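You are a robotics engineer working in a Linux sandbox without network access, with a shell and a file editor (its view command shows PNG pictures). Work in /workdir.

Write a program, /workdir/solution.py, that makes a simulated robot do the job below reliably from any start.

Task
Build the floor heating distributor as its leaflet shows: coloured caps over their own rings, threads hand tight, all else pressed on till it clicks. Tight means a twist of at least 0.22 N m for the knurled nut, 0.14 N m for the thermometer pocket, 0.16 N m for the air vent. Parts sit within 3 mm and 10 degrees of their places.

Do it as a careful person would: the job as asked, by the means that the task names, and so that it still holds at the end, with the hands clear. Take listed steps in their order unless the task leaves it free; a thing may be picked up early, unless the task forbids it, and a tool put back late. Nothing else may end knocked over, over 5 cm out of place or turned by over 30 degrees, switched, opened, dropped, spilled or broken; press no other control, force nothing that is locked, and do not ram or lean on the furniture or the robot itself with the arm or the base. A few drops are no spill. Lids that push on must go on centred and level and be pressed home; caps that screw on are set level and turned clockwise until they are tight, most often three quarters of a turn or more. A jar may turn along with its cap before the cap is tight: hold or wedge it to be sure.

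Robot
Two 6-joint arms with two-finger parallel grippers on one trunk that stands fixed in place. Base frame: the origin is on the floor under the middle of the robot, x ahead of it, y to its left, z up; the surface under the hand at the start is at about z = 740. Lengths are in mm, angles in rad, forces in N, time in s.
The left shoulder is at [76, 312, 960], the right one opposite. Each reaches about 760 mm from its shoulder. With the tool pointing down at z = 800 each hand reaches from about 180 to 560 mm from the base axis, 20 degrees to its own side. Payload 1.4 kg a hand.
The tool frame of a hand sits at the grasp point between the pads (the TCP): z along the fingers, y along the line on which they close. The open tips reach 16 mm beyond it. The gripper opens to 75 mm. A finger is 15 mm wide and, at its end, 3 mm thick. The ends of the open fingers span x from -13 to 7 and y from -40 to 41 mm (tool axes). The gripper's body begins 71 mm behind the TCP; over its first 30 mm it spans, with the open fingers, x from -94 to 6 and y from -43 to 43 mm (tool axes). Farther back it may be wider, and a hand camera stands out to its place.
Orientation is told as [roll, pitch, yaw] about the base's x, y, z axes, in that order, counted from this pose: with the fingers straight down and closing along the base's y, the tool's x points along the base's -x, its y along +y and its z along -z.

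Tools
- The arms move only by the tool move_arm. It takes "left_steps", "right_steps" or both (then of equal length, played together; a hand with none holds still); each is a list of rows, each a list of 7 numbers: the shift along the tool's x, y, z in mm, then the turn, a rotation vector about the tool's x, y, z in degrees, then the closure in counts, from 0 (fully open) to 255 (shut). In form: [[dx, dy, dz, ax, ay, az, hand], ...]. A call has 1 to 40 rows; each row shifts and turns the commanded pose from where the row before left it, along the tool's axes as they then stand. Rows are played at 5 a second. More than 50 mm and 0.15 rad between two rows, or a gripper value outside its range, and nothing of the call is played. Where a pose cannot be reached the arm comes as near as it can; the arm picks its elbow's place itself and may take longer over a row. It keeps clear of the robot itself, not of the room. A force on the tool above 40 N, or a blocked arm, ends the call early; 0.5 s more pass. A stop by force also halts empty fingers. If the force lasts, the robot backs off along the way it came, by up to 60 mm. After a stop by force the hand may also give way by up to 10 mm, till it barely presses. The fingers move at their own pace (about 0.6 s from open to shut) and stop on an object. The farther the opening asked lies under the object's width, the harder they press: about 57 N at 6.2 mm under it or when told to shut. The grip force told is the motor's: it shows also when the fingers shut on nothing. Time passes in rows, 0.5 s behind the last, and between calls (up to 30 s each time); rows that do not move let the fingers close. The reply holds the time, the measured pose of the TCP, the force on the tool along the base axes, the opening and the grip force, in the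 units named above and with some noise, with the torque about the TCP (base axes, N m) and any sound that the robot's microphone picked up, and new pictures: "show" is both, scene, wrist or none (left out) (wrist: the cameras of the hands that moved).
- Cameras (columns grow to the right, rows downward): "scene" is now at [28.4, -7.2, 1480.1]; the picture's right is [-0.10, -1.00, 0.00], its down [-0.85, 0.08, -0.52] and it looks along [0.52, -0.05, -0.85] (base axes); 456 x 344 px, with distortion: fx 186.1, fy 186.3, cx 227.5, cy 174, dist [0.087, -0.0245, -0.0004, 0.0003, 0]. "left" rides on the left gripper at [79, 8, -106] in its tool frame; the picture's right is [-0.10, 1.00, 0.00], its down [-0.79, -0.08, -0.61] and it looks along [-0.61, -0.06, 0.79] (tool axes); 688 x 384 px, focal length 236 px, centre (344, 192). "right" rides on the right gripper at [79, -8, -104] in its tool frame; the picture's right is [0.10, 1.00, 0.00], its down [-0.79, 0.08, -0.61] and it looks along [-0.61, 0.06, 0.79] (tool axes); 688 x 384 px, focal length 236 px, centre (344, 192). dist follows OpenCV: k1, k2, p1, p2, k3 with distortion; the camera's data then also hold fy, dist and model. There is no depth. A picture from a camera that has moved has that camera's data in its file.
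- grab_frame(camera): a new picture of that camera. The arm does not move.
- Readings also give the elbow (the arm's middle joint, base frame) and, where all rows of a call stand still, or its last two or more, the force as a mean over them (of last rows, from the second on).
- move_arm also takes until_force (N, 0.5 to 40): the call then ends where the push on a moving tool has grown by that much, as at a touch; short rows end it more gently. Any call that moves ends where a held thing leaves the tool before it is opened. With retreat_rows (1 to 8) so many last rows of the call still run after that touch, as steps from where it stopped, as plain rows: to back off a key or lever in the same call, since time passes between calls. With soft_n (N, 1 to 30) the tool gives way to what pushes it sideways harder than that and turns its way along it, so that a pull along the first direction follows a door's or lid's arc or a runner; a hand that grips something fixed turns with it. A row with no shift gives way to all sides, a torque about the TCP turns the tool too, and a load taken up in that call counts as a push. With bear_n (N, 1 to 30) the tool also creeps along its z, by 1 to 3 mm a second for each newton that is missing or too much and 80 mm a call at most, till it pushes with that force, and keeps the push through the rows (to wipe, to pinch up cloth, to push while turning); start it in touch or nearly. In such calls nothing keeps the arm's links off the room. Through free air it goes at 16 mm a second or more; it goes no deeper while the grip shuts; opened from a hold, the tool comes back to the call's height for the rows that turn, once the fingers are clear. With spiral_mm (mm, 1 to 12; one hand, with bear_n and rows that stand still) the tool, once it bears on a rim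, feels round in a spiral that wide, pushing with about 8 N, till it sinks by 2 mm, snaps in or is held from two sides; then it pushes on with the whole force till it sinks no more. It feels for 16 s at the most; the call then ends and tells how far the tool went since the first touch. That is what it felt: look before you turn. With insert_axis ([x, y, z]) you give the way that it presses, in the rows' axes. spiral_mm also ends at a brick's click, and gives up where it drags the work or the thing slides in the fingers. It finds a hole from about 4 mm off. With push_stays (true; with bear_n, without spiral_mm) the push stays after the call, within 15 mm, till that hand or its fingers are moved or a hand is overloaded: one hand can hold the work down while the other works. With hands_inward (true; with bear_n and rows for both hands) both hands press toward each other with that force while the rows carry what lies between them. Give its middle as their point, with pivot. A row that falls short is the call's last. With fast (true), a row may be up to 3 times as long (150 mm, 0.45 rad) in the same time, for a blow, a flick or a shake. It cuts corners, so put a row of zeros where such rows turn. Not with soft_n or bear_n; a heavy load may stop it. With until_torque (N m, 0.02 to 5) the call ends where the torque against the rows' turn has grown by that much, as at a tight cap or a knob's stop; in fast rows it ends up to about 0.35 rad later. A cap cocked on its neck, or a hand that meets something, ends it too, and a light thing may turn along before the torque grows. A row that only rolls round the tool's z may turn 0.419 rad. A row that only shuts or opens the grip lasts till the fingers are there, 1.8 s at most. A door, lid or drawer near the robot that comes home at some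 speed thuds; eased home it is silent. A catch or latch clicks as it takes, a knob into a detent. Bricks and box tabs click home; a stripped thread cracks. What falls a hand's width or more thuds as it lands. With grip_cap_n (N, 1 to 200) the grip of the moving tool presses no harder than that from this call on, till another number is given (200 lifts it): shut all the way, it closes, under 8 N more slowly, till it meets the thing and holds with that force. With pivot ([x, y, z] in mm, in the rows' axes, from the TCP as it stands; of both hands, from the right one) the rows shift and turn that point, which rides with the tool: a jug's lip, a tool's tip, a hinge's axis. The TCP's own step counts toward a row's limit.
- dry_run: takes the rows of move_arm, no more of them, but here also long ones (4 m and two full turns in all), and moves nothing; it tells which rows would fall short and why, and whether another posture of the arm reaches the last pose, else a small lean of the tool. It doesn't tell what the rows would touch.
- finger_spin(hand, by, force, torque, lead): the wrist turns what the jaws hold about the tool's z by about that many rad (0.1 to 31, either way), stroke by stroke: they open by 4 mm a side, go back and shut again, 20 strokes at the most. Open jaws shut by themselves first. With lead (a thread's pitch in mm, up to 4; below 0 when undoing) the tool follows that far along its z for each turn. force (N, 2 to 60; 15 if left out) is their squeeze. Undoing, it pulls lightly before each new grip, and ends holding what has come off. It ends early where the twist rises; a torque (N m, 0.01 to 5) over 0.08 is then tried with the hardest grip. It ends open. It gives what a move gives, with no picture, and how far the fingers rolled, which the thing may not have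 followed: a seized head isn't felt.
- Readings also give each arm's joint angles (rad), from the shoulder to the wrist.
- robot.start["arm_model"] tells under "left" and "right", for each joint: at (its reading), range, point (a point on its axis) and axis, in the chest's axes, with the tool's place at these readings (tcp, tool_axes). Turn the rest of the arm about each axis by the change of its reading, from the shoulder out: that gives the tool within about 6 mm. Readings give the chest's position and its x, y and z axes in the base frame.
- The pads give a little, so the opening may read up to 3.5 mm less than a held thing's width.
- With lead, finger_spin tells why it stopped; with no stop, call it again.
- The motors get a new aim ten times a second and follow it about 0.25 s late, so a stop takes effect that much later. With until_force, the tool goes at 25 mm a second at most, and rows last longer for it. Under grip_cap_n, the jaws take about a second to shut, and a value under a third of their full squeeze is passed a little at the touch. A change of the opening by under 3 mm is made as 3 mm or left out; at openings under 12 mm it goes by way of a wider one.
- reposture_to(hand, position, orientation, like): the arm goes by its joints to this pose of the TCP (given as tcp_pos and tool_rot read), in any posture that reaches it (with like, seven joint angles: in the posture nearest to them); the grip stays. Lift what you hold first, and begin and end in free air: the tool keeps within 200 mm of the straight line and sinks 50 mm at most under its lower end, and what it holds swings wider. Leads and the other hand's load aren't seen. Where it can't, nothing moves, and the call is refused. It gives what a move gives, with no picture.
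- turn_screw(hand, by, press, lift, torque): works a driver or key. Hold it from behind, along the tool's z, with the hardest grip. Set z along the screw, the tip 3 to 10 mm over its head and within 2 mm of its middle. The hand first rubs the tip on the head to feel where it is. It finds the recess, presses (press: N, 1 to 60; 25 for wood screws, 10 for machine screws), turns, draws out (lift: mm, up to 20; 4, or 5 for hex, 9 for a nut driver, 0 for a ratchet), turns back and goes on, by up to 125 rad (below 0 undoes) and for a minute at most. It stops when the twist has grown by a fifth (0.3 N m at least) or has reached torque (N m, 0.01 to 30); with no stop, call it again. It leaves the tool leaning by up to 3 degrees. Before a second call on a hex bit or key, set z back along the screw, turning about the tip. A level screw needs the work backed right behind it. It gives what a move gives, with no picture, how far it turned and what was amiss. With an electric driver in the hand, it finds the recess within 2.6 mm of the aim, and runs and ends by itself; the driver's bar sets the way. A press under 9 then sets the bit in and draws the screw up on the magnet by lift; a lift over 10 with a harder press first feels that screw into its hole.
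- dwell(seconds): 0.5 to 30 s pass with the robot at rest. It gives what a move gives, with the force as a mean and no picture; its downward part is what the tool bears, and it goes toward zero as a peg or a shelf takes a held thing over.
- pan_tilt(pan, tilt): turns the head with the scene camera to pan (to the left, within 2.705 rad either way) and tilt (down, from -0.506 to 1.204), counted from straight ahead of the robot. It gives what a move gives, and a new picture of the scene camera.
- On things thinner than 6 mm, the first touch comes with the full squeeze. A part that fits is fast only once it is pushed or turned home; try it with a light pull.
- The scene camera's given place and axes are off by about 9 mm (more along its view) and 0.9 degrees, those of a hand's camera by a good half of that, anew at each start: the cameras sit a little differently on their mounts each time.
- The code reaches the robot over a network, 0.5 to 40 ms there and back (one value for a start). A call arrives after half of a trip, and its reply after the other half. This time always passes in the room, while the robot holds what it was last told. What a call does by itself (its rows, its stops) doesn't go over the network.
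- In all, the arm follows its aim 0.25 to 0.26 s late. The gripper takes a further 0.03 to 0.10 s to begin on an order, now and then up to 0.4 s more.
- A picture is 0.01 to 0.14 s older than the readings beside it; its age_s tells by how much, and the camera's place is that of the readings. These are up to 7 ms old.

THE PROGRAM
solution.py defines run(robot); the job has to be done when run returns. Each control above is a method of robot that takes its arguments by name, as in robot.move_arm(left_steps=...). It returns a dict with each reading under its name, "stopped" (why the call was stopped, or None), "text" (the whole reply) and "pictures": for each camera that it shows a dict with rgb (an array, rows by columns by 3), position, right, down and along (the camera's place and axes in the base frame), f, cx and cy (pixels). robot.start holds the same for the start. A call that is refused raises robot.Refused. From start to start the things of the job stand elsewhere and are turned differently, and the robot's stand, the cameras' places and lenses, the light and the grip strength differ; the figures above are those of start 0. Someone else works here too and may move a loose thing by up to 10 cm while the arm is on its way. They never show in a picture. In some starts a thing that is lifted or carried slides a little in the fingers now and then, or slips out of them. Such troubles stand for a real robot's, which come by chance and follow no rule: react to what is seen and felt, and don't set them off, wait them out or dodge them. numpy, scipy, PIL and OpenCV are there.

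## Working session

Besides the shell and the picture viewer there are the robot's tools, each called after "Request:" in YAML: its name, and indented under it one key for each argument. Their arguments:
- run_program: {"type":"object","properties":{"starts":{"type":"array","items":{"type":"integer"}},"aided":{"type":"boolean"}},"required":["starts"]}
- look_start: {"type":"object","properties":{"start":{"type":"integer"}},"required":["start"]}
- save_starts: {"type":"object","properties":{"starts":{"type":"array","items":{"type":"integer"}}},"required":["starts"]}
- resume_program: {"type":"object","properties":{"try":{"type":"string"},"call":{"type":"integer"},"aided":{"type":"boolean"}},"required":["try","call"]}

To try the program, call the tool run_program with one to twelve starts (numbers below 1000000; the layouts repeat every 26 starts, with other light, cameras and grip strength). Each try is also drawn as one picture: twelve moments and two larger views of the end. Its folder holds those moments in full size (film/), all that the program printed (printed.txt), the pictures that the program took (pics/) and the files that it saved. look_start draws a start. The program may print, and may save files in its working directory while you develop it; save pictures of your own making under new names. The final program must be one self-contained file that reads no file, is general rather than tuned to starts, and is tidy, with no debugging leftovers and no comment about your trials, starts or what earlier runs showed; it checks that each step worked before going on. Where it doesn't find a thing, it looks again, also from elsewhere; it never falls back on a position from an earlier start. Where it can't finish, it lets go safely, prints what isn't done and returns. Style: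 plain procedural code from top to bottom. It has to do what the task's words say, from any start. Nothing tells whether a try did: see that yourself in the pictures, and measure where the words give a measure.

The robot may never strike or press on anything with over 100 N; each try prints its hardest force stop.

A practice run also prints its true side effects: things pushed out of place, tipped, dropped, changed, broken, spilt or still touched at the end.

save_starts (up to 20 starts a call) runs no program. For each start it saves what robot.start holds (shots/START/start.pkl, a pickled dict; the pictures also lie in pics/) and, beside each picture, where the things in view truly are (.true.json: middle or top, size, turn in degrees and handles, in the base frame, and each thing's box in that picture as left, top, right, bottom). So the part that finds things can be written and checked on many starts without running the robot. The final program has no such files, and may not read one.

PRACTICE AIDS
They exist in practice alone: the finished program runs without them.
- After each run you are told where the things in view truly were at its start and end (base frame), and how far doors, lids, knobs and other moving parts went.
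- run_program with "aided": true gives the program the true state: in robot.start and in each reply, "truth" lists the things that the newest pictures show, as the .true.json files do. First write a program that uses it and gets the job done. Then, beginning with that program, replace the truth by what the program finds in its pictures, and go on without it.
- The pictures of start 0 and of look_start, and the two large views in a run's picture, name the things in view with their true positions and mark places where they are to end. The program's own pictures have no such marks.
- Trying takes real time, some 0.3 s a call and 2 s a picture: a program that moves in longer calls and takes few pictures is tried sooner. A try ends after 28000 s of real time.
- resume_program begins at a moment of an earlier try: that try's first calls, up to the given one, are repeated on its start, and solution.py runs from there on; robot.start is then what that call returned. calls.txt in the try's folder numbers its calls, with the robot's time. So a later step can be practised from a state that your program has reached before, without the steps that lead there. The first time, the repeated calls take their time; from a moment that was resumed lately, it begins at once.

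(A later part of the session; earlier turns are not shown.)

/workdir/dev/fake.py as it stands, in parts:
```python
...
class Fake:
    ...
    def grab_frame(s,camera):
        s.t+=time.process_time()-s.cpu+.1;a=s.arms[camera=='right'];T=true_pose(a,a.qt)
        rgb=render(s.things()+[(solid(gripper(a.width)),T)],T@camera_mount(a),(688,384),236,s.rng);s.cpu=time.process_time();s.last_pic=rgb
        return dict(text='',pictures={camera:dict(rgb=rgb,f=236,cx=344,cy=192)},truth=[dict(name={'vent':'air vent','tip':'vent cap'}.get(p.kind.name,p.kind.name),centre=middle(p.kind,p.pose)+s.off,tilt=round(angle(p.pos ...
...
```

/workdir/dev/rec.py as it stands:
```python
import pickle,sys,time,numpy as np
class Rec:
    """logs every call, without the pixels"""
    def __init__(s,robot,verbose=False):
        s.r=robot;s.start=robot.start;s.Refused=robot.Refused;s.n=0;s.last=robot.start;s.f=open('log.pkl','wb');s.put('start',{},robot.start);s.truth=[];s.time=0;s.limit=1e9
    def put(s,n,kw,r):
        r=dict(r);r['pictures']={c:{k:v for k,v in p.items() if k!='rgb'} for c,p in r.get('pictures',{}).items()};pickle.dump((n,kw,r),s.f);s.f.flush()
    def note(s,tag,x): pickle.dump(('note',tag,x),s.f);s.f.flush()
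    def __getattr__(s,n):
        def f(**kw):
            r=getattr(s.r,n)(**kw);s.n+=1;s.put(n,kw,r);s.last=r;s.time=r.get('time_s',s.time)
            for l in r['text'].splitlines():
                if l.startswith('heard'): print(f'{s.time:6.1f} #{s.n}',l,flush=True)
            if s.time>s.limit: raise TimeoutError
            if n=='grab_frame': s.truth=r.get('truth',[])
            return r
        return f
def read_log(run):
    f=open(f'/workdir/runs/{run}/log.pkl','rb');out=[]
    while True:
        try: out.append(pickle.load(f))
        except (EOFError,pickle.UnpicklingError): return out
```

```bash
cd /workdir; awk '$2>1400 && $2<1560' runs/031_start2000/calls.txt | tr '\n' ';'; echo; cat src/c_arm.py | grep -v '#DBG' | sed -n 95,241p
```

```text
767 1403.1 s move_arm;768 1403.1 s grab_frame;769 1404.3 s move_arm;770 1405.2 s move_arm;771 1406.2 s move_arm;772 1407.9 s move_arm;773 1409.2 s move_arm;774 1410.3 s move_arm;775 1411.8 s move_arm;776 1413.4 s move_arm;777 1415.1 s move_arm;778 1416.6 s move_arm;779 1418.9 s move_arm;780 1420.0 s move_arm;781 1421.5 s move_arm;782 1421.5 s grab_frame;783 1427.5 s move_arm;784 1433.1 s move_arm;785 1433.1 s grab_frame;786 1434.1 s move_arm;787 1435.4 s move_arm;788 1436.5 s move_arm;789 1437.5 s move_arm;790 1439.1 s move_arm;791 1440.6 s move_arm;792 1440.6 s grab_frame;793 1445.5 s move_arm;794 1445.5 s grab_frame;795 1446.7 s move_arm;796 1447.6 s move_arm;797 1448.5 s move_arm;798 1450.2 s move_arm;799 1451.5 s move_arm;800 1452.6 s move_arm;801 1454.3 s move_arm;802 1456.1 s move_arm;803 1457.8 s move_arm;804 1459.9 s move_arm;805 1461.4 s move_arm;806 1462.9 s move_arm;807 1462.9 s grab_frame;808 1468.5 s move_arm;809 1468.5 s grab_frame;810 1469.8 s move_arm;811 1471.1 s move_arm;812 1472.2 s move_arm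;813 1473.2 s move_arm;814 1474.3 s move_arm;815 1475.8 s move_arm;816 1475.8 s grab_frame;817 1482.0 s move_arm;818 1482.0 s grab_frame;819 1483.2 s move_arm;820 1484.2 s move_arm;821 1485.1 s move_arm;822 1486.8 s move_arm;823 1487.9 s move_arm;824 1488.8 s move_arm;825 1488.8 s grab_frame;826 1490.0 s move_arm;827 1490.9 s move_arm;828 1491.8 s move_arm;829 1493.6 s move_arm;830 1494.9 s move_arm;831 1496.0 s move_arm;832 1497.5 s move_arm;833 1499.0 s move_arm;834 1500.7 s move_arm;835 1502.3 s move_arm;836 1504.6 s move_arm;837 1505.7 s move_arm;838 1507.2 s move_arm;839 1507.2 s grab_frame;840 1515.0 s move_arm;841 1520.0 s move_arm;842 1520.0 s grab_frame;843 1521.2 s move_arm;844 1522.5 s move_arm;845 1523.6 s move_arm;846 1524.5 s move_arm;847 1525.7 s move_arm;848 1527.2 s move_arm;849 1527.2 s grab_frame;850 1531.9 s move_arm;851 1531.9 s grab_frame;852 1533.5 s move_arm;853 1534.4 s move_arm;854 1535.7 s move_arm;855 1536.6 s move_arm;856 1538.1 s move_arm;857 1538.1 s grab_frame;858 1543.9 s move_arm;859 1543.9 s grab_frame;860 1544.9 s move_arm;861 1546.2 s move_arm;862 1547.3 s move_arm;863 1548.2 s move_arm;864 1549.4 s move_arm;865 1550.9 s move_arm;866 1550.9 s grab_frame;867 1558.6 s move_arm;868 1558.6 s grab_frame;869 1559.8 s move_arm;
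def shoulder_of(arm):
    return carry(foot(arm), (60, 300 * arm.side, 960))


def heading_to(arm, place):
    away = np.asarray(place[:2]) - shoulder_of(arm)[:2]
    return np.arctan2(away[1], away[0])


def leaning(place, heading, tilt):
    """The tool's pose with level jaws and the fingers leaning from straight down toward the heading."""
    return frame(place, spin(heading * EZ) @ spin(-tilt * EY) @ DOWN)


def new_arm(name, side):
    mount = frame((79.3, 7.6 * side, -106.3), spin((90 + 5.6 * side) * DEG * EZ) @ spin(-37.7 * DEG * EX))
    return Record(name=name, side=side, mount=mount, stand=np.eye(4), errors=np.zeros(24), local=np.eye(4),
                  sightings=[], agreed=0, command=None, parked=False, grip=0, opening=OPEN,
                  part=None, hold=None, grasped=None, sagged=[], span=0, makeshift=False, taken_from=None)


def listen(job, reply):
    job.clicked |= any(line.startswith('heard') and ('snap' in line or 'click' in line) for line in reply['text'].splitlines())


def take_readings(job, reply):
    job.reply = reply
    listen(job, reply)
    for arm in job.arms:
        roll, pitch, yaw = reply[arm.name + '_tool_rot']
        arm.read = frame(reply[arm.name + '_tcp_pos'], spin(yaw * EZ) @ spin(pitch * EY) @ spin(roll * EX) @ DOWN)
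        arm.q = joints_for(arm.side, arm.read)[0]
        arm.width = reply[arm.name + '_gripper_width']
        arm.force = np.array(reply[arm.name + '_contact_force'])
        arm.torque = np.array(reply[arm.name + '_ft_torque'])


def fit_arm(arm):
    """Finds the arm's errors from all pictures in which its camera's true pose was seen."""
    arm.local = np.eye(4)
    for _ in range(3 if len(arm.sightings) < 8 else 1):
        terms = []
        for q, seen, doubt in arm.sightings:
            T, points, axes = chain(arm.side, true_joints(arm, q))
            camera = T @ camera_mount(arm)
            R, place = camera[:3, :3], camera[:3, 3]
            by_joint = np.vstack([R.T @ np.cross(axes, place - points).T, R.T @ axes.T])
            by_foot = np.block([[R.T, R.T @ np.cross(np.eye(3), place - (60, 300 * arm.side, 920)).T],
                                [np.zeros((3, 3)), R.T]])
            slope = np.hstack([by_joint, by_joint * joint_loads(arm.side, q), by_foot, np.eye(6)])
            miss = change(foot(arm) @ camera, seen) + slope @ arm.errors
            terms.append((slope, miss, np.linalg.inv(doubt + np.diag(PLAY ** 2))))
        trust = np.ones(len(terms))
        for _ in range(6):
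            normal = np.diag(ERROR_SPREAD ** -2.0) + sum(t * J.T @ W @ J for t, (J, _, W) in zip(trust, terms))
            errors = np.linalg.solve(normal, sum(t * J.T @ W @ e for t, (J, e, W) in zip(trust, terms)))
            trust = np.array([1 / (1 + (e - J @ errors) @ W @ (e - J @ errors) / 12) for J, e, W in terms])
        arm.errors = errors
    slope, miss, weight = terms[-1]
    mount = camera_mount(arm)
    arm.local = mount @ nudge(PLAY ** 2 * (weight @ (miss - slope @ errors))) @ inverse(mount)


# -------------------------------------------------------------------------------------------- rows

class Trouble(Exception):
    """A step did not go as it should."""


def play(job, arm, aims, rest=1, expected=(), **options):
    """Commands the joint angles one after another and then rests some rows; a plain number among them is a new opening.

    Tells why the arm was stopped, if that was for one of the expected reasons."""
    poses, grips = [arm.command], []
    for aim in aims:
        arm.grip = arm.grip if np.ndim(aim) else int(np.clip(round(255 * (1 - aim / OPEN)), 0, 255))
        poses += straight(poses[-1], chain(arm.side, aim)[0], 48, 0.148) if np.ndim(aim) else poses[-1:]
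        grips += [arm.grip] * (len(poses) - 1 - len(grips))
    poses, grips = poses + poses[-1:] * rest, grips + [arm.grip] * rest
    steps = [change(a, b) for a, b in zip(poses, poses[1:])]
    rows = [[*step[:3].round(4).tolist(), *(step[3:] / DEG).round(5).tolist(), grip] for step, grip in zip(steps, grips)]
    for first in range(0, len(rows), 40):
        last = min(first + 40, len(rows))
        try:
            take_readings(job, job.robot.move_arm(**{arm.name + '_steps': rows[first:last]}, **options))
        except job.robot.Refused as refusal:
            raise Trouble(f'a move was refused: {refusal}') from None
        arm.command, arm.grip = poses[last], grips[last - 1]
        stop = job.reply['stopped'] or ('out of reach' in job.reply['text'] and 'a pose was out of reach')
        if stop:
            arm.command = arm.read
            if not any(word in stop for word in expected):
                raise Trouble(stop)
            return stop
    if arm.part is not None and arm.grip == 255 and arm.width < 0.5 * arm.span:
        raise Trouble('the part has left the fingers')
    return None


def aim_of(arm):
    return joints_for(arm.side, arm.command)[0]


def straight(A, B, pace, turn=0.13):
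    """Poses along the straight way from A to B, pace mm apart at the most."""
    step = change(A, B)
    n = int(max(1, np.ceil(length(step[:3]) / pace), np.ceil(length(step[3:]) / min(turn, pace / 150))))
    return [A @ nudge(step * k / n) for k in range(1, n + 1)]


def swing(arm, q0, q1, pace):
    """Joint angles along the way from q0 to q1 by the joints, with a gentle start and end."""
    ends = [chain(arm.side, q0 + (q1 - q0) * k / 8)[0] for k in range(9)]
    steps = np.array([change(a, b) for a, b in zip(ends, ends[1:])])
    n = int(np.ceil(8 * max(length(steps[:, :3]).max() / pace, length(steps[:, 3:]).max() / 0.125, 0.1)))
    return [q0 + (q1 - q0) * k / n for k in np.r_[0.5:n, n]]


def line(arm, A, B, pace):
    return [motor_joints(arm, T)[0] for T in straight(A, B, pace)]


def glide(job, arm, goal, pace=10, **options):
    """Moves the tool in a straight line."""
    return play(job, arm, line(arm, true_pose(arm, aim_of(arm)), goal, pace), **options)


def sweep(job, arm, q):
    """Moves the arm by its joints."""
    arm.local, arm.parked = np.eye(4), False
    play(job, arm, swing(arm, aim_of(arm), q, 40))


def levers(arm, q, point):
    """The torque on each joint, in N m, for each newton along x, y and z at the point."""
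    _, points, axes = chain(arm.side, true_joints(arm, q))
    return np.cross(axes @ foot(arm)[:3, :3].T, point - carry(foot(arm), points)) / 1000


def pushing(arm, T, point, force):
    """The command at which the soft joints hold the tool at T while it pushes down at the point with this force.

    Where that is too much for the wrist, the push is slanted to relieve it."""
    q = motor_joints(arm, T)[0]
    lever = levers(arm, q, point)
    relief = max(abs(lever[3, 2]) * force - 3.0, 0) * np.sign(lever[3, 2]) / (lever[3, :2] @ lever[3, :2])
    return q + GIVE * (lever @ np.r_[relief * lever[3, :2], -force])
```

```bash
cd /workdir; cat src/h_survey.py | grep -v '#DBG'
```

```text
# --------------------------------------------------------------------------------- looking around

HEAD_VIEWS = ((0, 1.0), (-0.2, 0.8), (0.2, 0.9), (0, 0.8))  # pan and tilt
# Views in the robot's base frame, for the left arm: x, y, z, heading and tilt in degrees.
SURVEY = ((450, 140, 1000, -22, 25), (450, 60, 940, -35, 15), (330, 70, 980, -15, 0), (330, 260, 980, 0, 0),
          (330, 450, 980, 10, 0), (450, 450, 980, 5, 22), (480, 300, 970, -5, 22))
# Views close to the distributor, in its frame: x, y, z, heading beyond the straight one, tilt and roll.
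CLOSE_VIEWS = ((-130, 150, 200, -30, 42, 0), (-90, 100, 150, 0, 52, 0), (-150, 60, 170, 32, 45, 0), (-170, 120, 190, 0, 30, 25))
# From where a place is searched: heading beyond the straight one, and how steeply the camera looks down.
SEARCH_VIEWS = ((0, 70), (40, 55), (-40, 55), (0, 88), (0, 45), (25, 35), (-25, 35), (0, 25))


def swing_home(job, arm):
    """Parks an arm that is high above the table, with no knowledge of what stands there."""
    sweep(job, arm, posture(arm, *PARK))
    arm.parked = True


def survey(job, arm):
    """Looks over this arm's half of the table and at the distributor, which also calibrates the arm."""
    shots = []
    for place in SURVEY:
        sweep(job, arm, posture(arm, *place))
        shots.append(shoot(job, arm))
    if not arm.sightings:
        fit_mount(arm, [shot[0] for shot in shots])
    views = [hand_view(arm, *shot) for shot in shots]
    for k in (0, 1, 6, 5, 2, 3, 4):
        locate_camera(job, arm, views[k])
        views[k].slopes = None
    for x, y, z, heading, tilt, roll in CLOSE_VIEWS if arm.agreed >= 3 else ():
        place = np.array([x, y * arm.side, z], float)
        poses = [leaning(at, heading_to(arm, at) + heading * arm.side * DEG, tilt * DEG) @ frame(turn=roll * DEG * EZ)
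                 for at in place - np.outer(np.arange(0, 200, 15), np.r_[unit(place[:2] - shoulder_of(arm)[:2]), 0])]
        for T in [T for T in poses if room(arm, T) > 0.08][:1]:
            sweep(job, arm, motor_joints(arm, T)[0])
            views.append(look(job, arm))
    arm.local = np.eye(4)
    views = [place_view(job, arm, view) for view in views]
    if arm.agreed >= 5:
        park(job, arm)
    else:
        swing_home(job, arm)
    return views


def get_to_know(job):
    """Finds the distributor, calibrates both arms on it and finds the loose parts."""
    views = []
    for arm in job.arms:
        swing_home(job, arm)
    for arm in job.arms:
        stand = None
        for pan, tilt in HEAD_VIEWS:
            stand = find_stand(job.robot.pan_tilt(pan=pan, tilt=tilt)['pictures']['scene'], stand)
            arm.stand, arm.errors, arm.sightings, arm.agreed = stand, np.zeros(24), [], 0
            seen = survey(job, arm)
            if arm.agreed >= 5:
                break
        else:
            raise Trouble('the distributor is not found')
        views += seen
    find_parts(job, views)
    return views


def inspect(job, place, count):
    """Views of the place from several sides, from farther back where the arm does not reach."""
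    heights, offers = np.maximum(height_map(job), 66), []
    for arm in job.arms:
        poses, back = [], np.r_[unit((shoulder_of(arm) - place)[:2]), 0]
        for farther, (heading, steepness) in product((0, 50, 100), np.roll(SEARCH_VIEWS, -job.searches, 0)):
            T = leaning((0, 0, 0), heading_to(arm, place) + heading * DEG, (64 - steepness) * DEG)
            T = shifted(T, place + farther * back - carry(T @ arm.mount, (0, -55, 255)))
            T = raised(T, max(0, 20 - headroom(heights, T[None], OPEN, OPEN)[1][0]))
            poses += [T] if leeway(arm, T[None])[0] > 0.03 else []
        offers.append((-min(len(poses), count), length(place - shoulder_of(arm)), arm, poses[:count]))
    *_, arm, poses = min(offers, key=lambda offer: offer[:2])
    views = []
    for T in poses:
        reach(job, arm, T, OPEN)
        views.append(look(job, arm))
    return views


def search(job, last, views=()):
    """Looks for the parts whose places are not known: around where one was last, then all over the table.

    After each search in vain, the next one looks from other sides and is content with less."""
    grid = [np.array([x, y, 10.0]) for x in (-300, -110) for y in range(-475, 500, 190)]
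    views, least = list(views), LIKELY - 0.025 * job.searches
    for n, place in enumerate([last, *sorted(grid, key=lambda place: length(place - last))]):
        if not missing(job):
            return
        new = inspect(job, place, 2 if n else 3)
        views += new
        if new:
            find_in_seats(job, new, LIKELY + 0.05)
            find_parts(job, new, least + (0.15 if n else 0.08))
    job.searches += 1
    if missing(job) and views:  # one part may have been taken for another
        unsure = [part for part in job.parts if part.pose is not None and not part.seat and not part.known]
        earlier = [(SURE, part.pose, part.kind) for part in unsure]
        for part in unsure:
            part.pose = None
        find_parts(job, views, least)
        take_found(job, earlier, least)
        find_in_seats(job, views, least - 0.12)


def seen_at(job, views, kind, pose, spread, but=None):
    """The match and the pose of a part that is about in this pose."""
    place = middle(kind, pose)
    pieces = patches_at(job, best_views(views, place) or views, place, kind.reach + 15, kind.stuff, but)
    pose = refine(pieces, kind, pose, spread)
    return match(pieces, kind, pose), pose


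def brass_covered(job, views, seat):
    """Whether the brass that bears a nut or the dial is out of sight, as under that part: from -1 to 1, and 0 if the views can't tell."""
    centre, brass = np.r_[seat.pose[:2, 3], SEAT_TOP - 1.2], []
    for piece in patches_at(job, views, centre, 15, 'brass', seat.part):
        toward = np.r_[unit((piece.camera[:3, 3] - centre)[:2]), 0]
        ring = carry(inverse(piece.camera), [centre + 10 * spin(turn * EZ) @ toward for turn in np.linspace(-0.8, 0.8, 9)])
        brass += list(sample(piece.tint, project(piece, ring))[0, in_the_open(piece, ring - 7 * unit(ring))])
    return 1 - 2 * np.mean(brass) if len(brass) > 4 else 0


def seen_in_seat(job, views, seat, rises, spread):
    """The best match and pose of a part in the seat, about so much above its place.

    A steel part stands out little from the bar, so it is also known by what it covers."""
    fits = [seen_at(job, views, seat.kind, raised(seat.pose, by), spread, seat.part) for by in rises]
    mark, pose = max(fits, key=lambda fit: fit[0])
    return mark + (0.18 * brass_covered(job, views, seat) if seat.kind.stuff == 'steel' else 0), pose


def find_in_seats(job, views, least):
    """Looks whether the part that is due has fallen onto its seat."""
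    seat = next(seat for seat in job.seats if not seat.done)
    for part in [part for part in missing(job) if part.kind is seat.kind and seat.part is None][:1]:
        rises = np.linspace(seat.loose, seat.mouth - seat.pose[2, 3], 4)
        mark, pose = seen_in_seat(job, views, seat, rises, (1, 1, 3, 0.05, 0.05, 0.05))
        if mark > least:
            part.pose = pose
            if pose[2, 3] < seat.pose[2, 3] + seat.loose + 2:
                part.seat, seat.part = seat, part


def lose(job, part, place):
    """Notes that the part is not where it was thought to be."""
    if part.arm:
        part.arm.part = None
    if part.seat:
        part.seat.part, part.seat.done = None, False
    part.pose, part.arm, part.seat, part.known = None, None, None, False
    job.lost_at, job.clicked = np.r_[place[:2], 10], False


def doubt_place(job, part):
    """Gives up the pose of a lying part, and trusts less in what is seen there again."""
    job.empty_spots.append(middle(part.kind, part.pose))
    lose(job, part, job.empty_spots[-1])


def see_again(job, arm, part):
    """Looks at a lying part from near and corrects its pose, and from more sides where it is in doubt which end is up."""
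    kind, view, place = part.kind, look(job, arm), middle(part.kind, part.pose)
    mark, pose = seen_at(job, [view], kind, part.pose, (2, 2, 0.6, 0.01, 0.01, 0.15), part)
    sunk = pose[2, 3] - part.pose[2, 3]
    doubt = 0.12 if part.known else 0.02 if angle(view.camera[:3, 3] - place, EZ) < 68 * DEG else 0.08
    for other_mark, other, _ in identify(job, [view], [kind], place, part, doubt):
        if other_mark > mark + 0.06:
            mark, pose, sunk = other_mark, other, 0
    if kind.height < 24 and mark > LIKELY - 0.07 and (turned_over(pose, part.pose) or kind.stuff == 'black' and not part.known):
        for mark, pose, _ in identify(job, inspect(job, place, 3), [kind], place, part, 0.04 * part.known):
            sunk = 0
        part.known = True
    if mark < LIKELY - 0.07 - 0.025 * job.searches:
        doubt_place(job, part)
        raise Trouble('the part is not where it was')
    part.pose = raised(pose, -sunk)
    arm.local = arm.local @ frame(-sunk * tool_pose(arm)[2, :3])


def apart(kind, A, B):
    """By how many mm and rad two poses of a part differ, its own turn aside."""
    return length(middle(kind, A) - middle(kind, B)), angle(A[:3, 2], B[:3, 2])


def see_hold(arm, view, spins=(0,)):
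    """Corrects how the part sits in the fingers; tells whether it has slid.

    The picture tells little along the line of sight, so there the part stays where it was grasped, unless it has sagged."""
    kind, before = arm.part.kind, arm.hold
    own = Record(**{**vars(view), 'camera': camera_mount(arm), 'masked': np.zeros_like(view.masked)})
    pieces = [patch(own, middle(kind, before), kind.reach + 25, kind.stuff)]
    pieces[0].others = [(solid(gripper(arm.width + 1.2)), inverse(own.camera))]
    sight, down = (spin(np.arctan2(way[0], way[2]) * EY) for way in (middle(kind, before) - own.camera[:3, 3], -tool_pose(arm)[2]))
    twist = 0.05 if kind.name == 'handle' else 0.015
    starts = [(arm.grasped @ frame(turn=a * DEG * EZ), False) for a in spins] + [(T, True) for T in arm.sagged]
    fits = [(refine(pieces, kind, T, (1.5, 0.6, 0.5, twist, 0.015, twist), sight), T, sagged) for T, sagged in starts]
    mark, arm.hold, start, sagged = max(((match(pieces, kind, fit[0]) - 0.03 * fit[2], *fit) for fit in fits), key=lambda fit: fit[0])
    arm.grasped = arm.grasped if sagged else start
    starts = [turned(shifted(arm.hold, down @ (x, 0, z)), PADS[0][0], turn * EY)
              for x, z, turn in product((0, -5, 5), (0, -4, 5, 10), (0, -0.25, 0.25))]
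    starts.sort(key=lambda T: -match(pieces, kind, T))
    fits = [refine(pieces, kind, T, (1.5, 0.8, 4, 0.04, 0.15, 0.04), down) for T in [arm.hold, before, *starts[:2]]]
    doubts = [0.04 + min(np.dot(apart(kind, T, arm.hold), (0.015, 0.6)), 0.16) for T in fits]
    loose_mark, loose = max(((match(pieces, kind, T) - doubt, T) for T, doubt in zip(fits, doubts)), key=lambda fit: fit[0])
    if loose_mark > max(mark, LIKELY - 0.1):
        arm.hold, arm.sagged = loose, [loose]
    shift, turn = apart(kind, arm.hold, before)
    return shift > 3 or turn > 6 * DEG
```

```bash
cd /workdir; awk '$2>=1560 && $2<1900 {printf "%s:%s%s ", $1,$2,($4=="grab_frame"?"G":"")}' runs/031_start2000/calls.txt; echo; tail -1 runs/031_start2000/calls.txt; grep -h -i "left the tool\|left the fingers" runs/0[23]*/out.txt runs/0[23]*/printed.txt 2>/dev/null | sed 's/; the commanded.*//' | sed 's/^[0-9. ]*//' | sort | uniq -c | sort -rn | head -50
```

```text
870:1560.7 871:1561.6 872:1563.3 873:1564.7 874:1566.0 875:1567.3 876:1568.2 877:1569.3 878:1570.8 879:1570.8G 880:1573.1 881:1573.1G 882:1574.6 883:1575.9 884:1577.0 885:1578.0 886:1579.1 887:1580.6 888:1584.0 889:1586.3 890:1590.0 891:1592.3 892:1596.0 893:1598.3 894:1601.9 895:1605.1 896:1608.8 897:1611.1 898:1614.8 899:1617.1 900:1620.6 901:1623.7 902:1627.5 903:1629.8 904:1633.5 905:1636.2 906:1639.8 907:1643.8 908:1647.4 909:1649.7 910:1653.3 911:1655.6 912:1659.0 913:1662.5 914:1666.2 915:1668.5 916:1672.1 917:1674.5 918:1678.1 919:1680.6 920:1682.1 921:1682.8 922:1686.5 923:1688.2 924:1689.7 925:1691.2 926:1692.7 927:1694.2 928:1697.8 929:1699.6 930:1701.1 931:1702.6 932:1704.1 933:1705.2 934:1706.3 935:1707.6 936:1708.3 937:1709.5 938:1711.0 939:1711.0G 940:1716.8 941:1721.8 942:1721.8G 943:1722.8 944:1724.2 945:1725.3 946:1726.2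 947:1727.3 948:1728.8 949:1728.8G 950:1732.1 951:1732.1G 952:1733.3 953:1734.3 954:1735.2 955:1736.7 956:1737.6 957:1738.7 958:1740.2 959:1740.2G 960:1743.8 961:1743.8G 962:1746.1 963:1747.5 964:1748.6 965:1749.5 966:1750.6 967:1752.9 968:1757.4 969:1760.9 970:1765.4 971:1768.7 972:1773.2 973:1776.5 974:1780.9 975:1784.2 976:1788.7 977:1792.0 978:1796.5 979:1800.2 980:1805.6 981:1809.0 982:1814.0 983:1817.1 984:1821.6 985:1824.9 986:1826.0 987:1827.2 988:1828.3 989:1829.4 990:1830.5 991:1831.6 992:1832.7 993:1833.8 994:1834.9 995:1835.7 996:1840.3 997:1843.8 998:1848.3 999:1850.6 1000:1852.1 1001:1853.7 1002:1855.2 1003:1856.7 1004:1857.6 1005:1862.4 1006:1864.7 1007:1866.2 1008:1868.1 1009:1869.1 1010:1870.2 1011:1871.4 1012:1872.5 1013:1873.6 1014:1874.3 1015:1875.2 1016:1876.7 1017:1876.7G 1018:1882.9 1019:1886.5 1020:1886.5G 1021:1887.5 1022:1888.8 1023:1889.9 1024:1890.8 1025:1892.5 1026:1894.0 1027:1894.0G 1028:1897.1 1029:1898.4 1030:1899.9 
1266 2742.7 s move_arm
      8 nut: stopped in row 5 (right hand): the held thing left the tool
      3 nut: stopped in row 6 (right hand): the held thing left the tool
      3 insert: the part has left the fingers.
      2 pocket: stopped in row 5 (left hand): the held thing left the tool
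      2 nut: stopped in row 5 (left hand): the held thing left the tool
      2 insert: stopped in row 5 (left hand): the held thing left the tool
      1 vent: stopped in row 8 (right hand): the held thing left the tool
      1 tip: stopped in row 6 (right hand): the held thing left the tool
      1 pocket: stopped in row 8 (left hand): the held thing left the tool
      1 pocket: stopped in row 6 (left hand): the held thing left the tool
      1 pocket: stopped in row 23 (left hand): the held thing left the tool
      1 nut: stopped in row 6 (left hand): the held thing left the tool
      1 nut: stopped in row 4 (right hand): the held thing left the tool
      1 nut: stopped in row 3 (right hand): the held thing left the tool
      1 nut: stopped in row 18 (right hand): the held thing left the tool
      1 nut: stopped in row 10 (left hand): the held thing left the tool
      1 nut: stopped in row 1 (left hand): the held thing left the tool
      1 insert: stopped in row 9 (left hand): the held thing left the tool
      1 insert: stopped in row 11 (left hand): the held thing left the tool
      1 handle: stopped in row 24 (right hand): the held thing left the tool
      1 handle: stopped in row 13 (right hand): the held thing left the tool
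      1 handle: stopped in row 11 (left hand): the held thing left the tool
      1 dial: stopped in row 9 (left hand): the held thing left the tool
      1 blue: stopped in row 9 (right hand): the held thing left the tool
      1 #965 trouble text=stopped in row 24 (right hand): the held thing left the tool
      1 #884 trouble text=stopped in row 11 (left hand): the held thing left the tool
      1 #82 trouble text=stopped in row 5 (left hand): the held thing left the tool
      1 #754 trouble text=stopped in row 8 (right hand): the held thing left the tool
      1 #74 trouble text=the part has left the fingers
      1 #686 trouble text=stopped in row 23 (left hand): the held thing left the tool
      1 #677 trouble text=stopped in row 5 (left hand): the held thing left the tool
      1 #651 trouble text=stopped in row 6 (left hand): the held thing left the tool
      1 #615 trouble text=stopped in row 5 (left hand): the held thing left the tool
      1 #589 trouble text=stopped in row 18 (right hand): the held thing left the tool
      1 #58 trouble text=the part has left the fingers
      1 #571 trouble text=stopped in row 4 (right hand): the held thing left the tool
      1 #545 trouble text=stopped in row 5 (right hand): the held thing left the tool
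      1 #448 trouble text=stopped in row 5 (right hand): the held thing left the tool
      1 #437 trouble text=stopped in row 5 (right hand): the held thing left the tool
      1 #383 trouble text=stopped in row 6 (right hand): the held thing left the tool
      1 #365 trouble text=stopped in row 5 (right hand): the held thing left the tool
      1 #347 trouble text=stopped in row 5 (right hand): the held thing left the tool
      1 #281 trouble text=stopped in row 1 (left hand): the held thing left the tool
      1 #268 trouble text=stopped in row 5 (right hand): the held thing left the tool
      1 #225 trouble text=stopped in row 3 (right hand): the held thing left the tool
      1 #211 trouble text=stopped in row 10 (left hand): the held thing left the tool
      1 #191 trouble text=stopped in row 5 (left hand): the held thing left the tool
      1 #190 trouble text=stopped in row 6 (right hand): the held thing left the tool
      1 #167 trouble text=stopped in row 5 (left hand): the held thing left the tool
      1 #159 trouble text=stopped in row 6 (right hand): the held thing left the tool
```

View /workdir/runs/031_start2000/film.png

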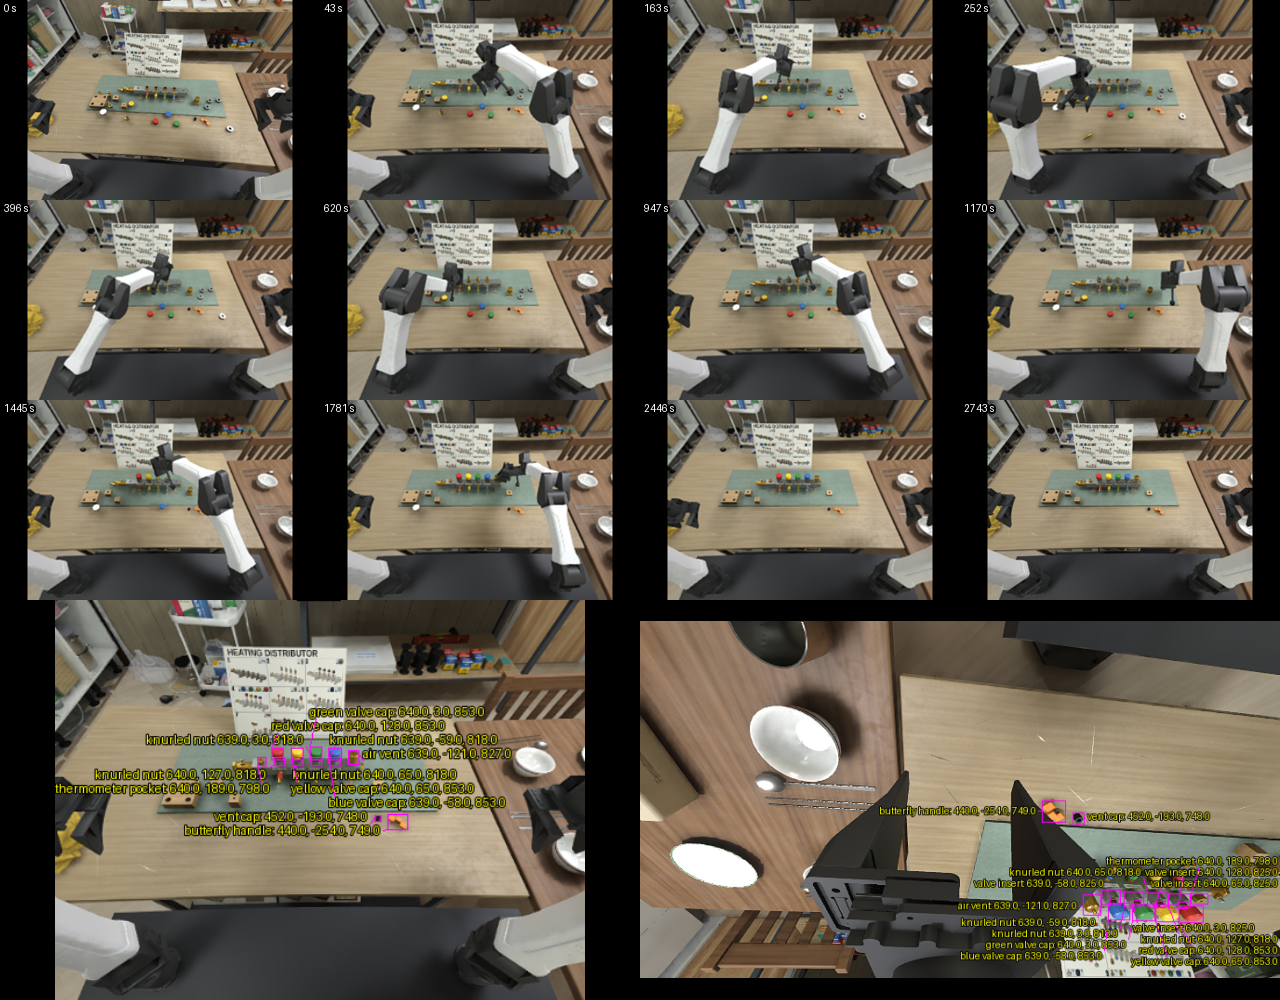

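```bash
cd /workdir; cp solution.py dev/solution_v2_final.py; cat > solution.py <<'E'
def run(robot):
    def show(r):
        print(r['time_s'], r['left_tcp_pos'], r['left_tool_rot'], r['left_gripper_width'], r['stopped'])
        print([l for l in r['text'].splitlines() if l.startswith('heard')])
        for t in r.get('truth') or []:
            if 'dial' in str(t):
                print('   ', t)
    show(robot.start)
    for k in range(8):
        show(robot.grab_frame(camera='scene'))
        if k < 3:
            show(robot.grab_frame(camera='left'))
        show(robot.dwell(seconds=0.5))
E
```

```text
(no output)
```

Request:
resume_program:
  try: "031_start2000"
  call: 1028
  aided: true

```text
start 2000: the program crashed; ended at 1897 s after 1 calls; force stops 0; side effects: wj gauge on the floor; picture: runs/032_start2000/film.png
truly, at the start (base frame, mm): valve insert middle [598.0, 451.0, 780.0], turned 36.0 degrees; valve insert middle [424.0, 230.0, 770.0], turned 101.0 degrees; valve insert middle [594.0, 388.0, 781.0], turned -59.0 degrees; valve insert middle [504.0, 353.0, 779.0], turned 159.0 degrees; knurled nut middle [540.0, -278.0, 758.0], turned 94.0 degrees; knurled nut middle [594.0, -302.0, 758.0], turned -21.0 degrees; knurled nut middle [399.0, -386.0, 749.0], turned -151.0 degrees; knurled nut middle [602.0, -362.0, 758.0], turned 21.0 degrees; red valve cap middle [418.0, 53.0, 751.0], turned 140.0 degrees; yellow valve cap middle [532.0, 225.0, 760.0], turned 34.0 degrees; green valve cap middle [409.0, -77.0, 751.0], turned -109.0 degrees; blue valve cap middle [470.0, -24.0, 757.0], turned 115.0 degrees; thermometer pocket middle [655.0, 326.0, 762.0], turned -7.0 degrees; dial thermometer middle [450.0, 379.0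, 762.0], turned -15.0 degrees; air vent middle [575.0, -210.0, 785.0], turned -90.0 degrees; vent cap middle [452.0, -193.0, 748.0], turned -132.0 degrees
truly, at the end (base frame, mm): valve insert middle [640.0, 65.0, 825.0], turned -4.0 degrees; valve insert middle [639.0, -58.0, 825.0], turned -99.0 degrees; valve insert middle [640.0, 3.0, 825.0], turned -97.0 degrees; valve insert middle [640.0, 128.0, 825.0], turned 139.0 degrees; knurled nut middle [640.0, 65.0, 818.0], turned 120.0 degrees; knurled nut middle [639.0, -59.0, 818.0], turned -14.0 degrees; knurled nut middle [640.0, 127.0, 818.0], turned -75.0 degrees; knurled nut middle [639.0, 3.0, 818.0], turned 45.0 degrees; red valve cap middle [640.0, 128.0, 853.0], turned 162.0 degrees; yellow valve cap middle [640.0, 65.0, 853.0], turned -65.0 degrees; green valve cap middle [640.0, 3.0, 853.0], turned -113.0 degrees; blue valve cap middle [639.0, -58.0, 853.0], turned 16.0 degrees; thermometer pocket middle [640.0, 189.0, 798.0], turned 45.0 degrees; dial thermometer middle [273.0, 265.0, 761.0], turned 28.0 degrees; air vent middle [639.0, -121.0, 827.0], turned -85.0 degrees; vent cap middle [452.0, -193.0, 748.0], turned -132.0 degrees
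1897.1 [571.3, 297.2, 911.5] [0.037, -0.585, -0.03] 0.0 stopped in row 9 (left hand): the held thing left the tool; the commanded pose is now the measured one
[]
    {'name': 'dial thermometer', 'centre': [273.0, 265.0, 761.0], 'size': [42.0, 42.0, 44.0], 'yaw': 28.0, 'tilt': 90, 'foot_top_z': [732.0, 790.0]}
Traceback (most recent call last):
  File "solution.py", line 10, in run
    show(robot.grab_frame(camera='scene'))
    ~~~~^^^^^^^^^^^^^^^^^^^^^^^^^^^^^^^^^^
  File "solution.py", line 3, in show
    print(r['time_s'], r['left_tcp_pos'], r['left_tool_rot'], r['left_gripper_width'], r['stopped'])
          ~^^^^^^^^^^
KeyError: 'time_s'
```

```bash
cd /workdir; cp solution.py dev/watch.py; cp dev/solution_v2_final.py solution.py; ls -t runs | head -3
```

```text
032_start2000
005_start0
004_start0
```

```bash
cd /workdir; cmp solution.py runs/031_start2000/solution.py && echo "solution.py = v2"; ls -la --time-style=full-iso runs/032_start2000 runs/032_start2000/* dev/solution_v2_final.py | head -40; for s in runs/031_start*; do stat -c '%y %n' $s/film.png; done; uptime; python3 -c "
import time,numpy as np
t=time.time();a=np.random.rand(1500,1500);a@a;s=0
for i in range(5000000): s+=i
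print(time.time()-t)"
```

```text
solution.py = v2
-rw-r--r-- 1 agent agent  103776 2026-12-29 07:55:50.518502658 +0000 dev/solution_v2_final.py
-rw-r--r-- 1 agent agent   22202 1970-01-01 00:00:00.000000000 +0000 runs/032_start2000/calls.txt
-rw-r--r-- 1 agent agent 1565327 1970-01-01 00:00:00.000000000 +0000 runs/032_start2000/film.png
-rw-r--r-- 1 agent agent     867 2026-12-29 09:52:23.585773929 +0000 runs/032_start2000/printed.txt
-rw-r--r-- 1 agent agent     517 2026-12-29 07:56:59.989475107 +0000 runs/032_start2000/solution.py

runs/032_start2000:
total 1580
drwxr-xr-x   4 agent agent    4096 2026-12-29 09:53:37.673776220 +0000 .
drwxr-xr-x 163 agent agent    4096 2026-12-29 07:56:59.981559859 +0000 ..
-rw-r--r--   1 agent agent   22202 1970-01-01 00:00:00.000000000 +0000 calls.txt
drwxr-xr-x   2 agent agent    4096 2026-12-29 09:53:37.665776220 +0000 film
-rw-r--r--   1 agent agent 1565327 1970-01-01 00:00:00.000000000 +0000 film.png
drwxr-xr-x   2 agent agent    4096 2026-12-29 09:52:23.569344906 +0000 pics
-rw-r--r--   1 agent agent     867 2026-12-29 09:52:23.585773929 +0000 printed.txt
-rw-r--r--   1 agent agent     517 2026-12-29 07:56:59.989475107 +0000 solution.py

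runs/032_start2000/film:
total 2920
drwxr-xr-x 2 agent agent   4096 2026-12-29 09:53:37.665776220 +0000 .
drwxr-xr-x 4 agent agent   4096 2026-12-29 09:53:37.673776220 +0000 ..
-rw-r--r-- 1 agent agent 275911 1970-01-01 00:00:00.000000000 +0000 00_0s.png
-rw-r--r-- 1 agent agent 240908 1970-01-01 00:00:00.000000000 +0000 01_49s.png
-rw-r--r-- 1 agent agent 239576 1970-01-01 00:00:00.000000000 +0000 02_134s.png
-rw-r--r-- 1 agent agent 239498 1970-01-01 00:00:00.000000000 +0000 03_191s.png
-rw-r--r-- 1 agent agent 242203 1970-01-01 00:00:00.000000000 +0000 04_300s.png
-rw-r--r-- 1 agent agent 245703 1970-01-01 00:00:00.000000000 +0000 05_464s.png
-rw-r--r-- 1 agent agent 247628 1970-01-01 00:00:00.000000000 +0000 06_728s.png
-rw-r--r-- 1 agent agent 247810 1970-01-01 00:00:00.000000000 +0000 07_947s.png
-rw-r--r-- 1 agent agent 239464 1970-01-01 00:00:00.000000000 +0000 08_1170s.png
-rw-r--r-- 1 agent agent 238607 1970-01-01 00:00:00.000000000 +0000 09_1370s.png
-rw-r--r-- 1 agent agent 238710 1970-01-01 00:00:00.000000000 +0000 10_1690s.png
-rw-r--r-- 1 agent agent 259709 1970-01-01 00:00:00.000000000 +0000 11_1897s.png

runs/032_start2000/pics:
total 236
drwxr-xr-x 2 agent agent   4096 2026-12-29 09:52:23.569344906 +0000 .
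drwxr-xr-x 4 agent agent   4096 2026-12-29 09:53:37.673776220 +0000 ..
-rw-r--r-- 1 agent agent    270 1970-01-01 00:00:00.000000000 +0000 1094_scene.json
-rw-r--r-- 1 agent agent 226684 1970-01-01 00:00:00.000000000 +0000 1094_scene.png
1970-01-01 00:00:00.000000000 +0000 runs/031_start2000/film.png
1970-01-01 00:00:00.000000000 +0000 runs/031_start2001/film.png
1970-01-01 00:00:00.000000000 +0000 runs/031_start2002/film.png
1970-01-01 00:00:00.000000000 +0000 runs/031_start2003/film.png
1970-01-01 00:00:00.000000000 +0000 runs/031_start2004/film.png
1970-01-01 00:00:00.000000000 +0000 runs/031_start2005/film.png
1970-01-01 00:00:00.000000000 +0000 runs/031_start2006/film.png
1970-01-01 00:00:00.000000000 +0000 runs/031_start2007/film.png
1970-01-01 00:00:00.000000000 +0000 runs/031_start2008/film.png
1970-01-01 00:00:00.000000000 +0000 runs/031_start2009/film.png
1970-01-01 00:00:00.000000000 +0000 runs/031_start2010/film.png
1970-01-01 00:00:00.000000000 +0000 runs/031_start2011/film.png
 09:54:25 up  2:04,  0 users,  load average: 0.10, 0.04, 0.01
0.44716882705688477
```

```bash
cd /workdir; cat dev/lib.py | head -60; grep -l "left the tool" runs/0[23]*/out.txt | head -40; f=$(grep -l "left the tool" runs/030*/out.txt | head -1); grep -n -B6 -A14 "trouble text=stopped" $f | cut -c1-260 | head -70
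```

```text
import re,glob,pickle,sys,os,time,json
for _f in sorted(glob.glob('/workdir/src/[a-y]_*.py')): exec(compile(re.sub('.*#FIN','',open(_f).read()),_f,'exec'))
exec(open('/workdir/dev/rec.py').read());exec(open('/workdir/dev/tail.py').read())
np.set_printoptions(precision=2,suppress=True,linewidth=200)
def sheet(ims,cols,out='/workdir/v/a.png'):
    w=max(i.shape[1] for i in ims);h=max(i.shape[0] for i in ims)
    W=np.zeros((h*((len(ims)+cols-1)//cols),w*cols,3),np.uint8)
    for k,im in enumerate(ims): W[(k//cols)*h:(k//cols)*h+im.shape[0],(k%cols)*w:(k%cols)*w+im.shape[1]]=im
    cv2.imwrite(out,W[:,:,::-1])
def draw(view,items=(),sc=1,txt='',at=None,half=None,rot=True):
    rgb=view if isinstance(view,np.ndarray) else view.rgb;o=np.zeros(2)
    if at is not None:
        half=np.broadcast_to(half,2);o=np.round(at)-half;rgb=cv2.getRectSubPix(rgb,tuple(int(x) for x in 2*half+1),tuple(map(float,np.round(at))))
    im=cv2.resize(rgb,None,fx=sc,fy=sc,interpolation=cv2.INTER_CUBIC)
    for uv,col in items:
        for u in uv: cv2.circle(im,tuple(((u-o+.5)*sc-.5).round().astype(int)),0 if sc<5 else 1,col,-1)
    if rot: im=im[::-1,::-1].copy()
    if txt: cv2.putText(im,txt,(3,13),0,.45,(0,0,0),3);cv2.putText(im,txt,(3,13),0,.45,(255,255,0),1)
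    return im
def load(run): return pickle.load(open(f'/workdir/runs/{run}/log.pkl','rb'))
def truth_all(s):
    seen={}
    for c in ['scene','left','right']:
        for t in json.load(open(f'/workdir/shots/{s%26}/pics/000_{c}.true.json'))['things']: seen[(t['name'],tuple(t['centre']))]=t
    return list(seen.values())
STAND={0:(690,-65),1:(640,-15),2:(590,35),3:(690,-115),4:(640,85),5:(690,-15),6:(640,35),7:(640,-65),8:(690,-65),9:(640,-65),10:(690,-115),11:(590,35),12:(640,35),13:(640,-65),14:(640,-15),15:(640,85),16:(590,-65),17:(690,-65),18:(590,85),19:(640,-115),20:(590,-65),21:(640,35),22:(690,-65),23:(590,-65),24:(640,35),25:(640,-15)}
NAMES=['insert']*4+['nut']*4+list(COLOURS)+['pocket','vent','dial','tip','handle']
def parts(): return [Record(kind=KINDS[n],pose=None,arm=None,mark=0,seat=None,known=False,failed=[],cleared=0) for n in NAMES]
def looks(run):
    """call number -> Record(view as the program had it, notes that followed, truth)"""
    from PIL import Image
    L=read_log(run);files=[f for f in sorted(glob.glob(f'/workdir/runs/{run}/pics/*.png'),key=lambda f:int(os.path.basename(f).split('_')[0])) if not os.path.basename(f).startswith('000')]
    n=-1;k=0;out={};last=None
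    for x in L:
        if x[0]=='note':
            if last is not None and x[2]['call']==last.n: last.notes.append((x[1],x[2]))
            continue
        n+=1
        if x[0]=='pan_tilt': k+=1
        if x[0]=='grab_frame' and k<len(files):
            last=out[n]=Record(n=n,file=files[k],pic=x[2]['pictures'][x[1]['camera']],notes=[],truth=x[2].get('truth',[]),cam=x[1]['camera'],run=run);k+=1
    return out
def view_of(l):
    from PIL import Image
    note=next(v for t,v in l.notes if t=='look');v=new_view(dict(l.pic,rgb=np.array(Image.open(l.file).convert('RGB'))))
    v.masked=cover(v,gripper(note['width']),inverse(note['mount']),3);v.camera=note['tool']@note['mount'];v.tool=note['tool'];v.mount=note['mount'];v.width=note['width']
    v.grey=grey_of(v,np.float32([5,5,5]));return v
def true_of(l,name):
    off=np.r_[STAND[int(l.run.split('start')[1])%26],749]
    return [(np.array(t['centre'])-off,t.get('tilt'),t.get('yaw'),t) for t in l.truth if short(t['name'])==name]
def show(l,v,kind,poses,sc=5,half=45,txt=''):
    at=project(v,carry(inverse(v.camera),middle(kind,poses[0])))
    return draw(v,[(outline(Record(**{**vars(v),'masked':v.masked*False}),inverse(v.camera)@P,kind.shape,(),2.5).uv,c) for P,c in zip(poses,((255,0,0),(0,255,255),(255,255,0)))],sc,f'{l.run[4:]} #{l.n} '+txt,at,half)
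runs/020_start27/out.txt
runs/020_start31/out.txt
runs/020_start51/out.txt
runs/021_start42/out.txt
runs/021_start45/out.txt
runs/025_start49/out.txt
runs/025_start64/out.txt
runs/025_start70/out.txt
runs/025_start72/out.txt
runs/025_start75/out.txt
runs/030_start1027/out.txt
runs/030_start1028/out.txt
runs/030_start1029/out.txt
runs/030_start1031/out.txt
429-1291.2 #677 see_again kind=pocket own=0.79 mark=0.79 was=[-255.6  257.9    2.6]t90h-104 pose=[-254.7  259.6    3.2]t90h-105 sunk=0.57 TRUE-EST=[ 0.  -0.3  0.7] t90 y-15.0
430-1296.7 #682 close_on miss=[-1.13  0.4   0.59 -0.   -0.01 -0.  ] force=[-1.3  1.5  0.4]
431-1299.4 #685 see_hold kind=pocket mark=0.90 loose=0.80 slid=False pose=[-254.5  260.5   42. ]t91h-105 d=[ 1.53 -0.07  0.01] a=1.0 TRUE-EST=[-0.1 -0.2  0.3] t90 y-15.0
432-1299.4 #685 deliver seat=0.09 place=inf
433-1299.4 #685 put_in kind=pocket arm=left tool=[ -9.  158.1  75.3]t125h-18
434-pocket: stopped in row 23 (left hand): the held thing left the tool; the commanded pose is now the measured one.
435:1304.7 #686 trouble text=stopped in row 23 (left hand): the held thing left the tool; the commanded pose is now the measured one
436-1315.0 #694 search place=[-60.94 158.76  10.  ] views=3 missing=[]
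437-1315.0 #694 grasp kind=pocket arm=left cost=0.77 awkward=0.29 makeshift=False tool=[-126.9  135.4   26.2]t161h35 width=24.00 pose=[-114.   169.     5.3]t75h-107
438-1320.2 #696 see_again kind=pocket own=0.76 mark=0.76 was=[-114.   169.     5.3]t75h-107 pose=[-114.   169.2    5.7]t75h-106 sunk=0.34 TRUE-EST=[-0.4 -0.7 -0.2] t75 y-27.0
439-1324.5 #700 close_on miss=[-0.18 -0.15 -0.24  0.   -0.   -0.  ] force=[ 1.  -1.   0.5]
440-1327.2 #703 see_hold kind=pocket mark=0.86 loose=0.78 slid=False pose=[-114.4  169.9   41.8]t74h-106 d=[ 0.23  0.24 -0.63] a=1.3 TRUE-EST=[-1.  -0.6 -1.8] t75 y-27.0
441-1327.2 #703 deliver seat=0.21 place=inf
442-1327.2 #703 put_in kind=pocket arm=left tool=[ -9.5 157.8  72.3]t121h-18
443-1333.1 #705 see_hold kind=pocket mark=0.84 loose=0.75 slid=False pose=[ -1.9 155.9  64.2]t1h-23 d=[ 0.05 -0.    0.18] a=0.6 TRUE-EST=[-0.5 -0.7 -0.2] t2 y22.0
444-1336.1 #708 aimed along=-1.50 across=0 mouth=[  0.  155.   55.4] foot=[ -1.33 156.04  57.94]
445-1337.9 #709 feel height=49.40 foot=[-0.79  0.27 51.61] force=[-1.3  0.1  0.3]
446-1339.2 #710 feel height=43.40 foot=[-1.23 -0.21 45.89] force=[-0.8  0.8  0.4]
447-1340.5 #711 feel height=37.40 foot=[-1.09 -0.44 39.9 ] force=[-1.9  0.2 -0.7]
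448-1341.8 #712 feel height=31.40 foot=[-1.4  -0.32 33.96] force=[-0.4 -0.5 -0.4]
449-1342.8 #713 feel height=29.90 foot=[-1.88 -0.82 32.14] force=[-6.4  2.8  4.1]
--
608-1837.7 #961 close_on miss=[ 0.44  0.36 -0.83 -0.01 -0.   -0.  ] force=[-0.9 -0.5  0.6]
609-1840.9 #964 see_hold kind=handle mark=0.94 loose=0.88 slid=False pose=[-228.  -229.6   38.1]t91h89 d=[ 0.01 -0.7   0.48] a=1.3
610-1840.9 #964 deliver seat=inf place=2.07
611-1840.9 #964 set_down kind=handle tool=[-265.6  -96.3   13.6]t131h74 pose=[-262.  -86.   -9.]t0h-96
612-1846.7 #965 heard: thud
613-handle: stopped in row 24 (right hand): the held thing left the tool; the commanded pose is now the measured one.
614:1846.7 #965 trouble text=stopped in row 24 (right hand): the held thing left the tool; the commanded pose is now the measured one
615-1860.1 #973 search place=[-264.88  -96.7    10.  ] views=3 missing=[]
616-1860.1 #973 grasp kind=handle arm=right cost=2.48 awkward=0.01 makeshift=False tool=[-288.5 -184.7   12. ]t179h47 width=59.40 pose=[-278.7 -173.1    0.3]t91h-130
617-1866.7 #975 see_again kind=handle own=0.83 mark=0.83 was=[-278.7 -173.1    0.3]t91h-130 pose=[-277.2 -173.5    0.1]t91h-130 sunk=-0.22
618-1871.2 #979 close_on miss=[ 0.32 -0.38 -0.35  0.    0.    0.  ] force=[-1.2  1.  -0.4]
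619-1874.3 #982 see_hold kind=handle mark=0.70 loose=0.47 slid=False pose=[-277.3 -173.2   38.4]t91h-128 d=[-0.82 -0.82  1.12] a=1.3
620-1874.3 #982 deliver seat=inf place=2.40
621-1874.3 #982 set_down kind=handle tool=[-265.7   74.1   12.5]t178h-42 pose=[-253.5   84.5   -0.2]t90h-135
622-1879.2 #984 see_hold kind=handle mark=0.67 loose=0.46 slid=False pose=[-254.1   84.2   27.7]t90h-135 d=[ 0.03 -0.04 -0.16] a=0.6
623-1885.6 #990 see_again kind=handle own=0.85 mark=0.85 was=[-253.8   84.4   -0.2]t90h-135 pose=[-254.2   83.7   -0.3]t90h-136 sunk=-0.09
624-1885.6 #990 grasp kind=handle arm=left cost=1.39 awkward=0.21 makeshift=False tool=[-268.8   69.6    9.9]t144h44 width=59.40 pose=[-254.2   83.7   -0.2]t90h-136
625-1898.7 #993 see_again kind=handle own=0.94 mark=0.94 was=[-254.2   83.7   -0.2]t90h-136 pose=[-255.7   83.5   -0.1]t91h-136 sunk=0.11
626-1903.2 #997 close_on miss=[ 0.07 -0.    0.08 -0.   -0.   -0.  ] force=[-1.   3.   2.1]
627-1906.3 #1000 see_hold kind=handle mark=0.97 loose=0.92 slid=False pose=[-255.4   83.    36.1]t91h-136 d=[-0.7  -0.12 -0.47] a=0.6
628-1906.3 #1000 deliver seat=0.90 place=inf
```

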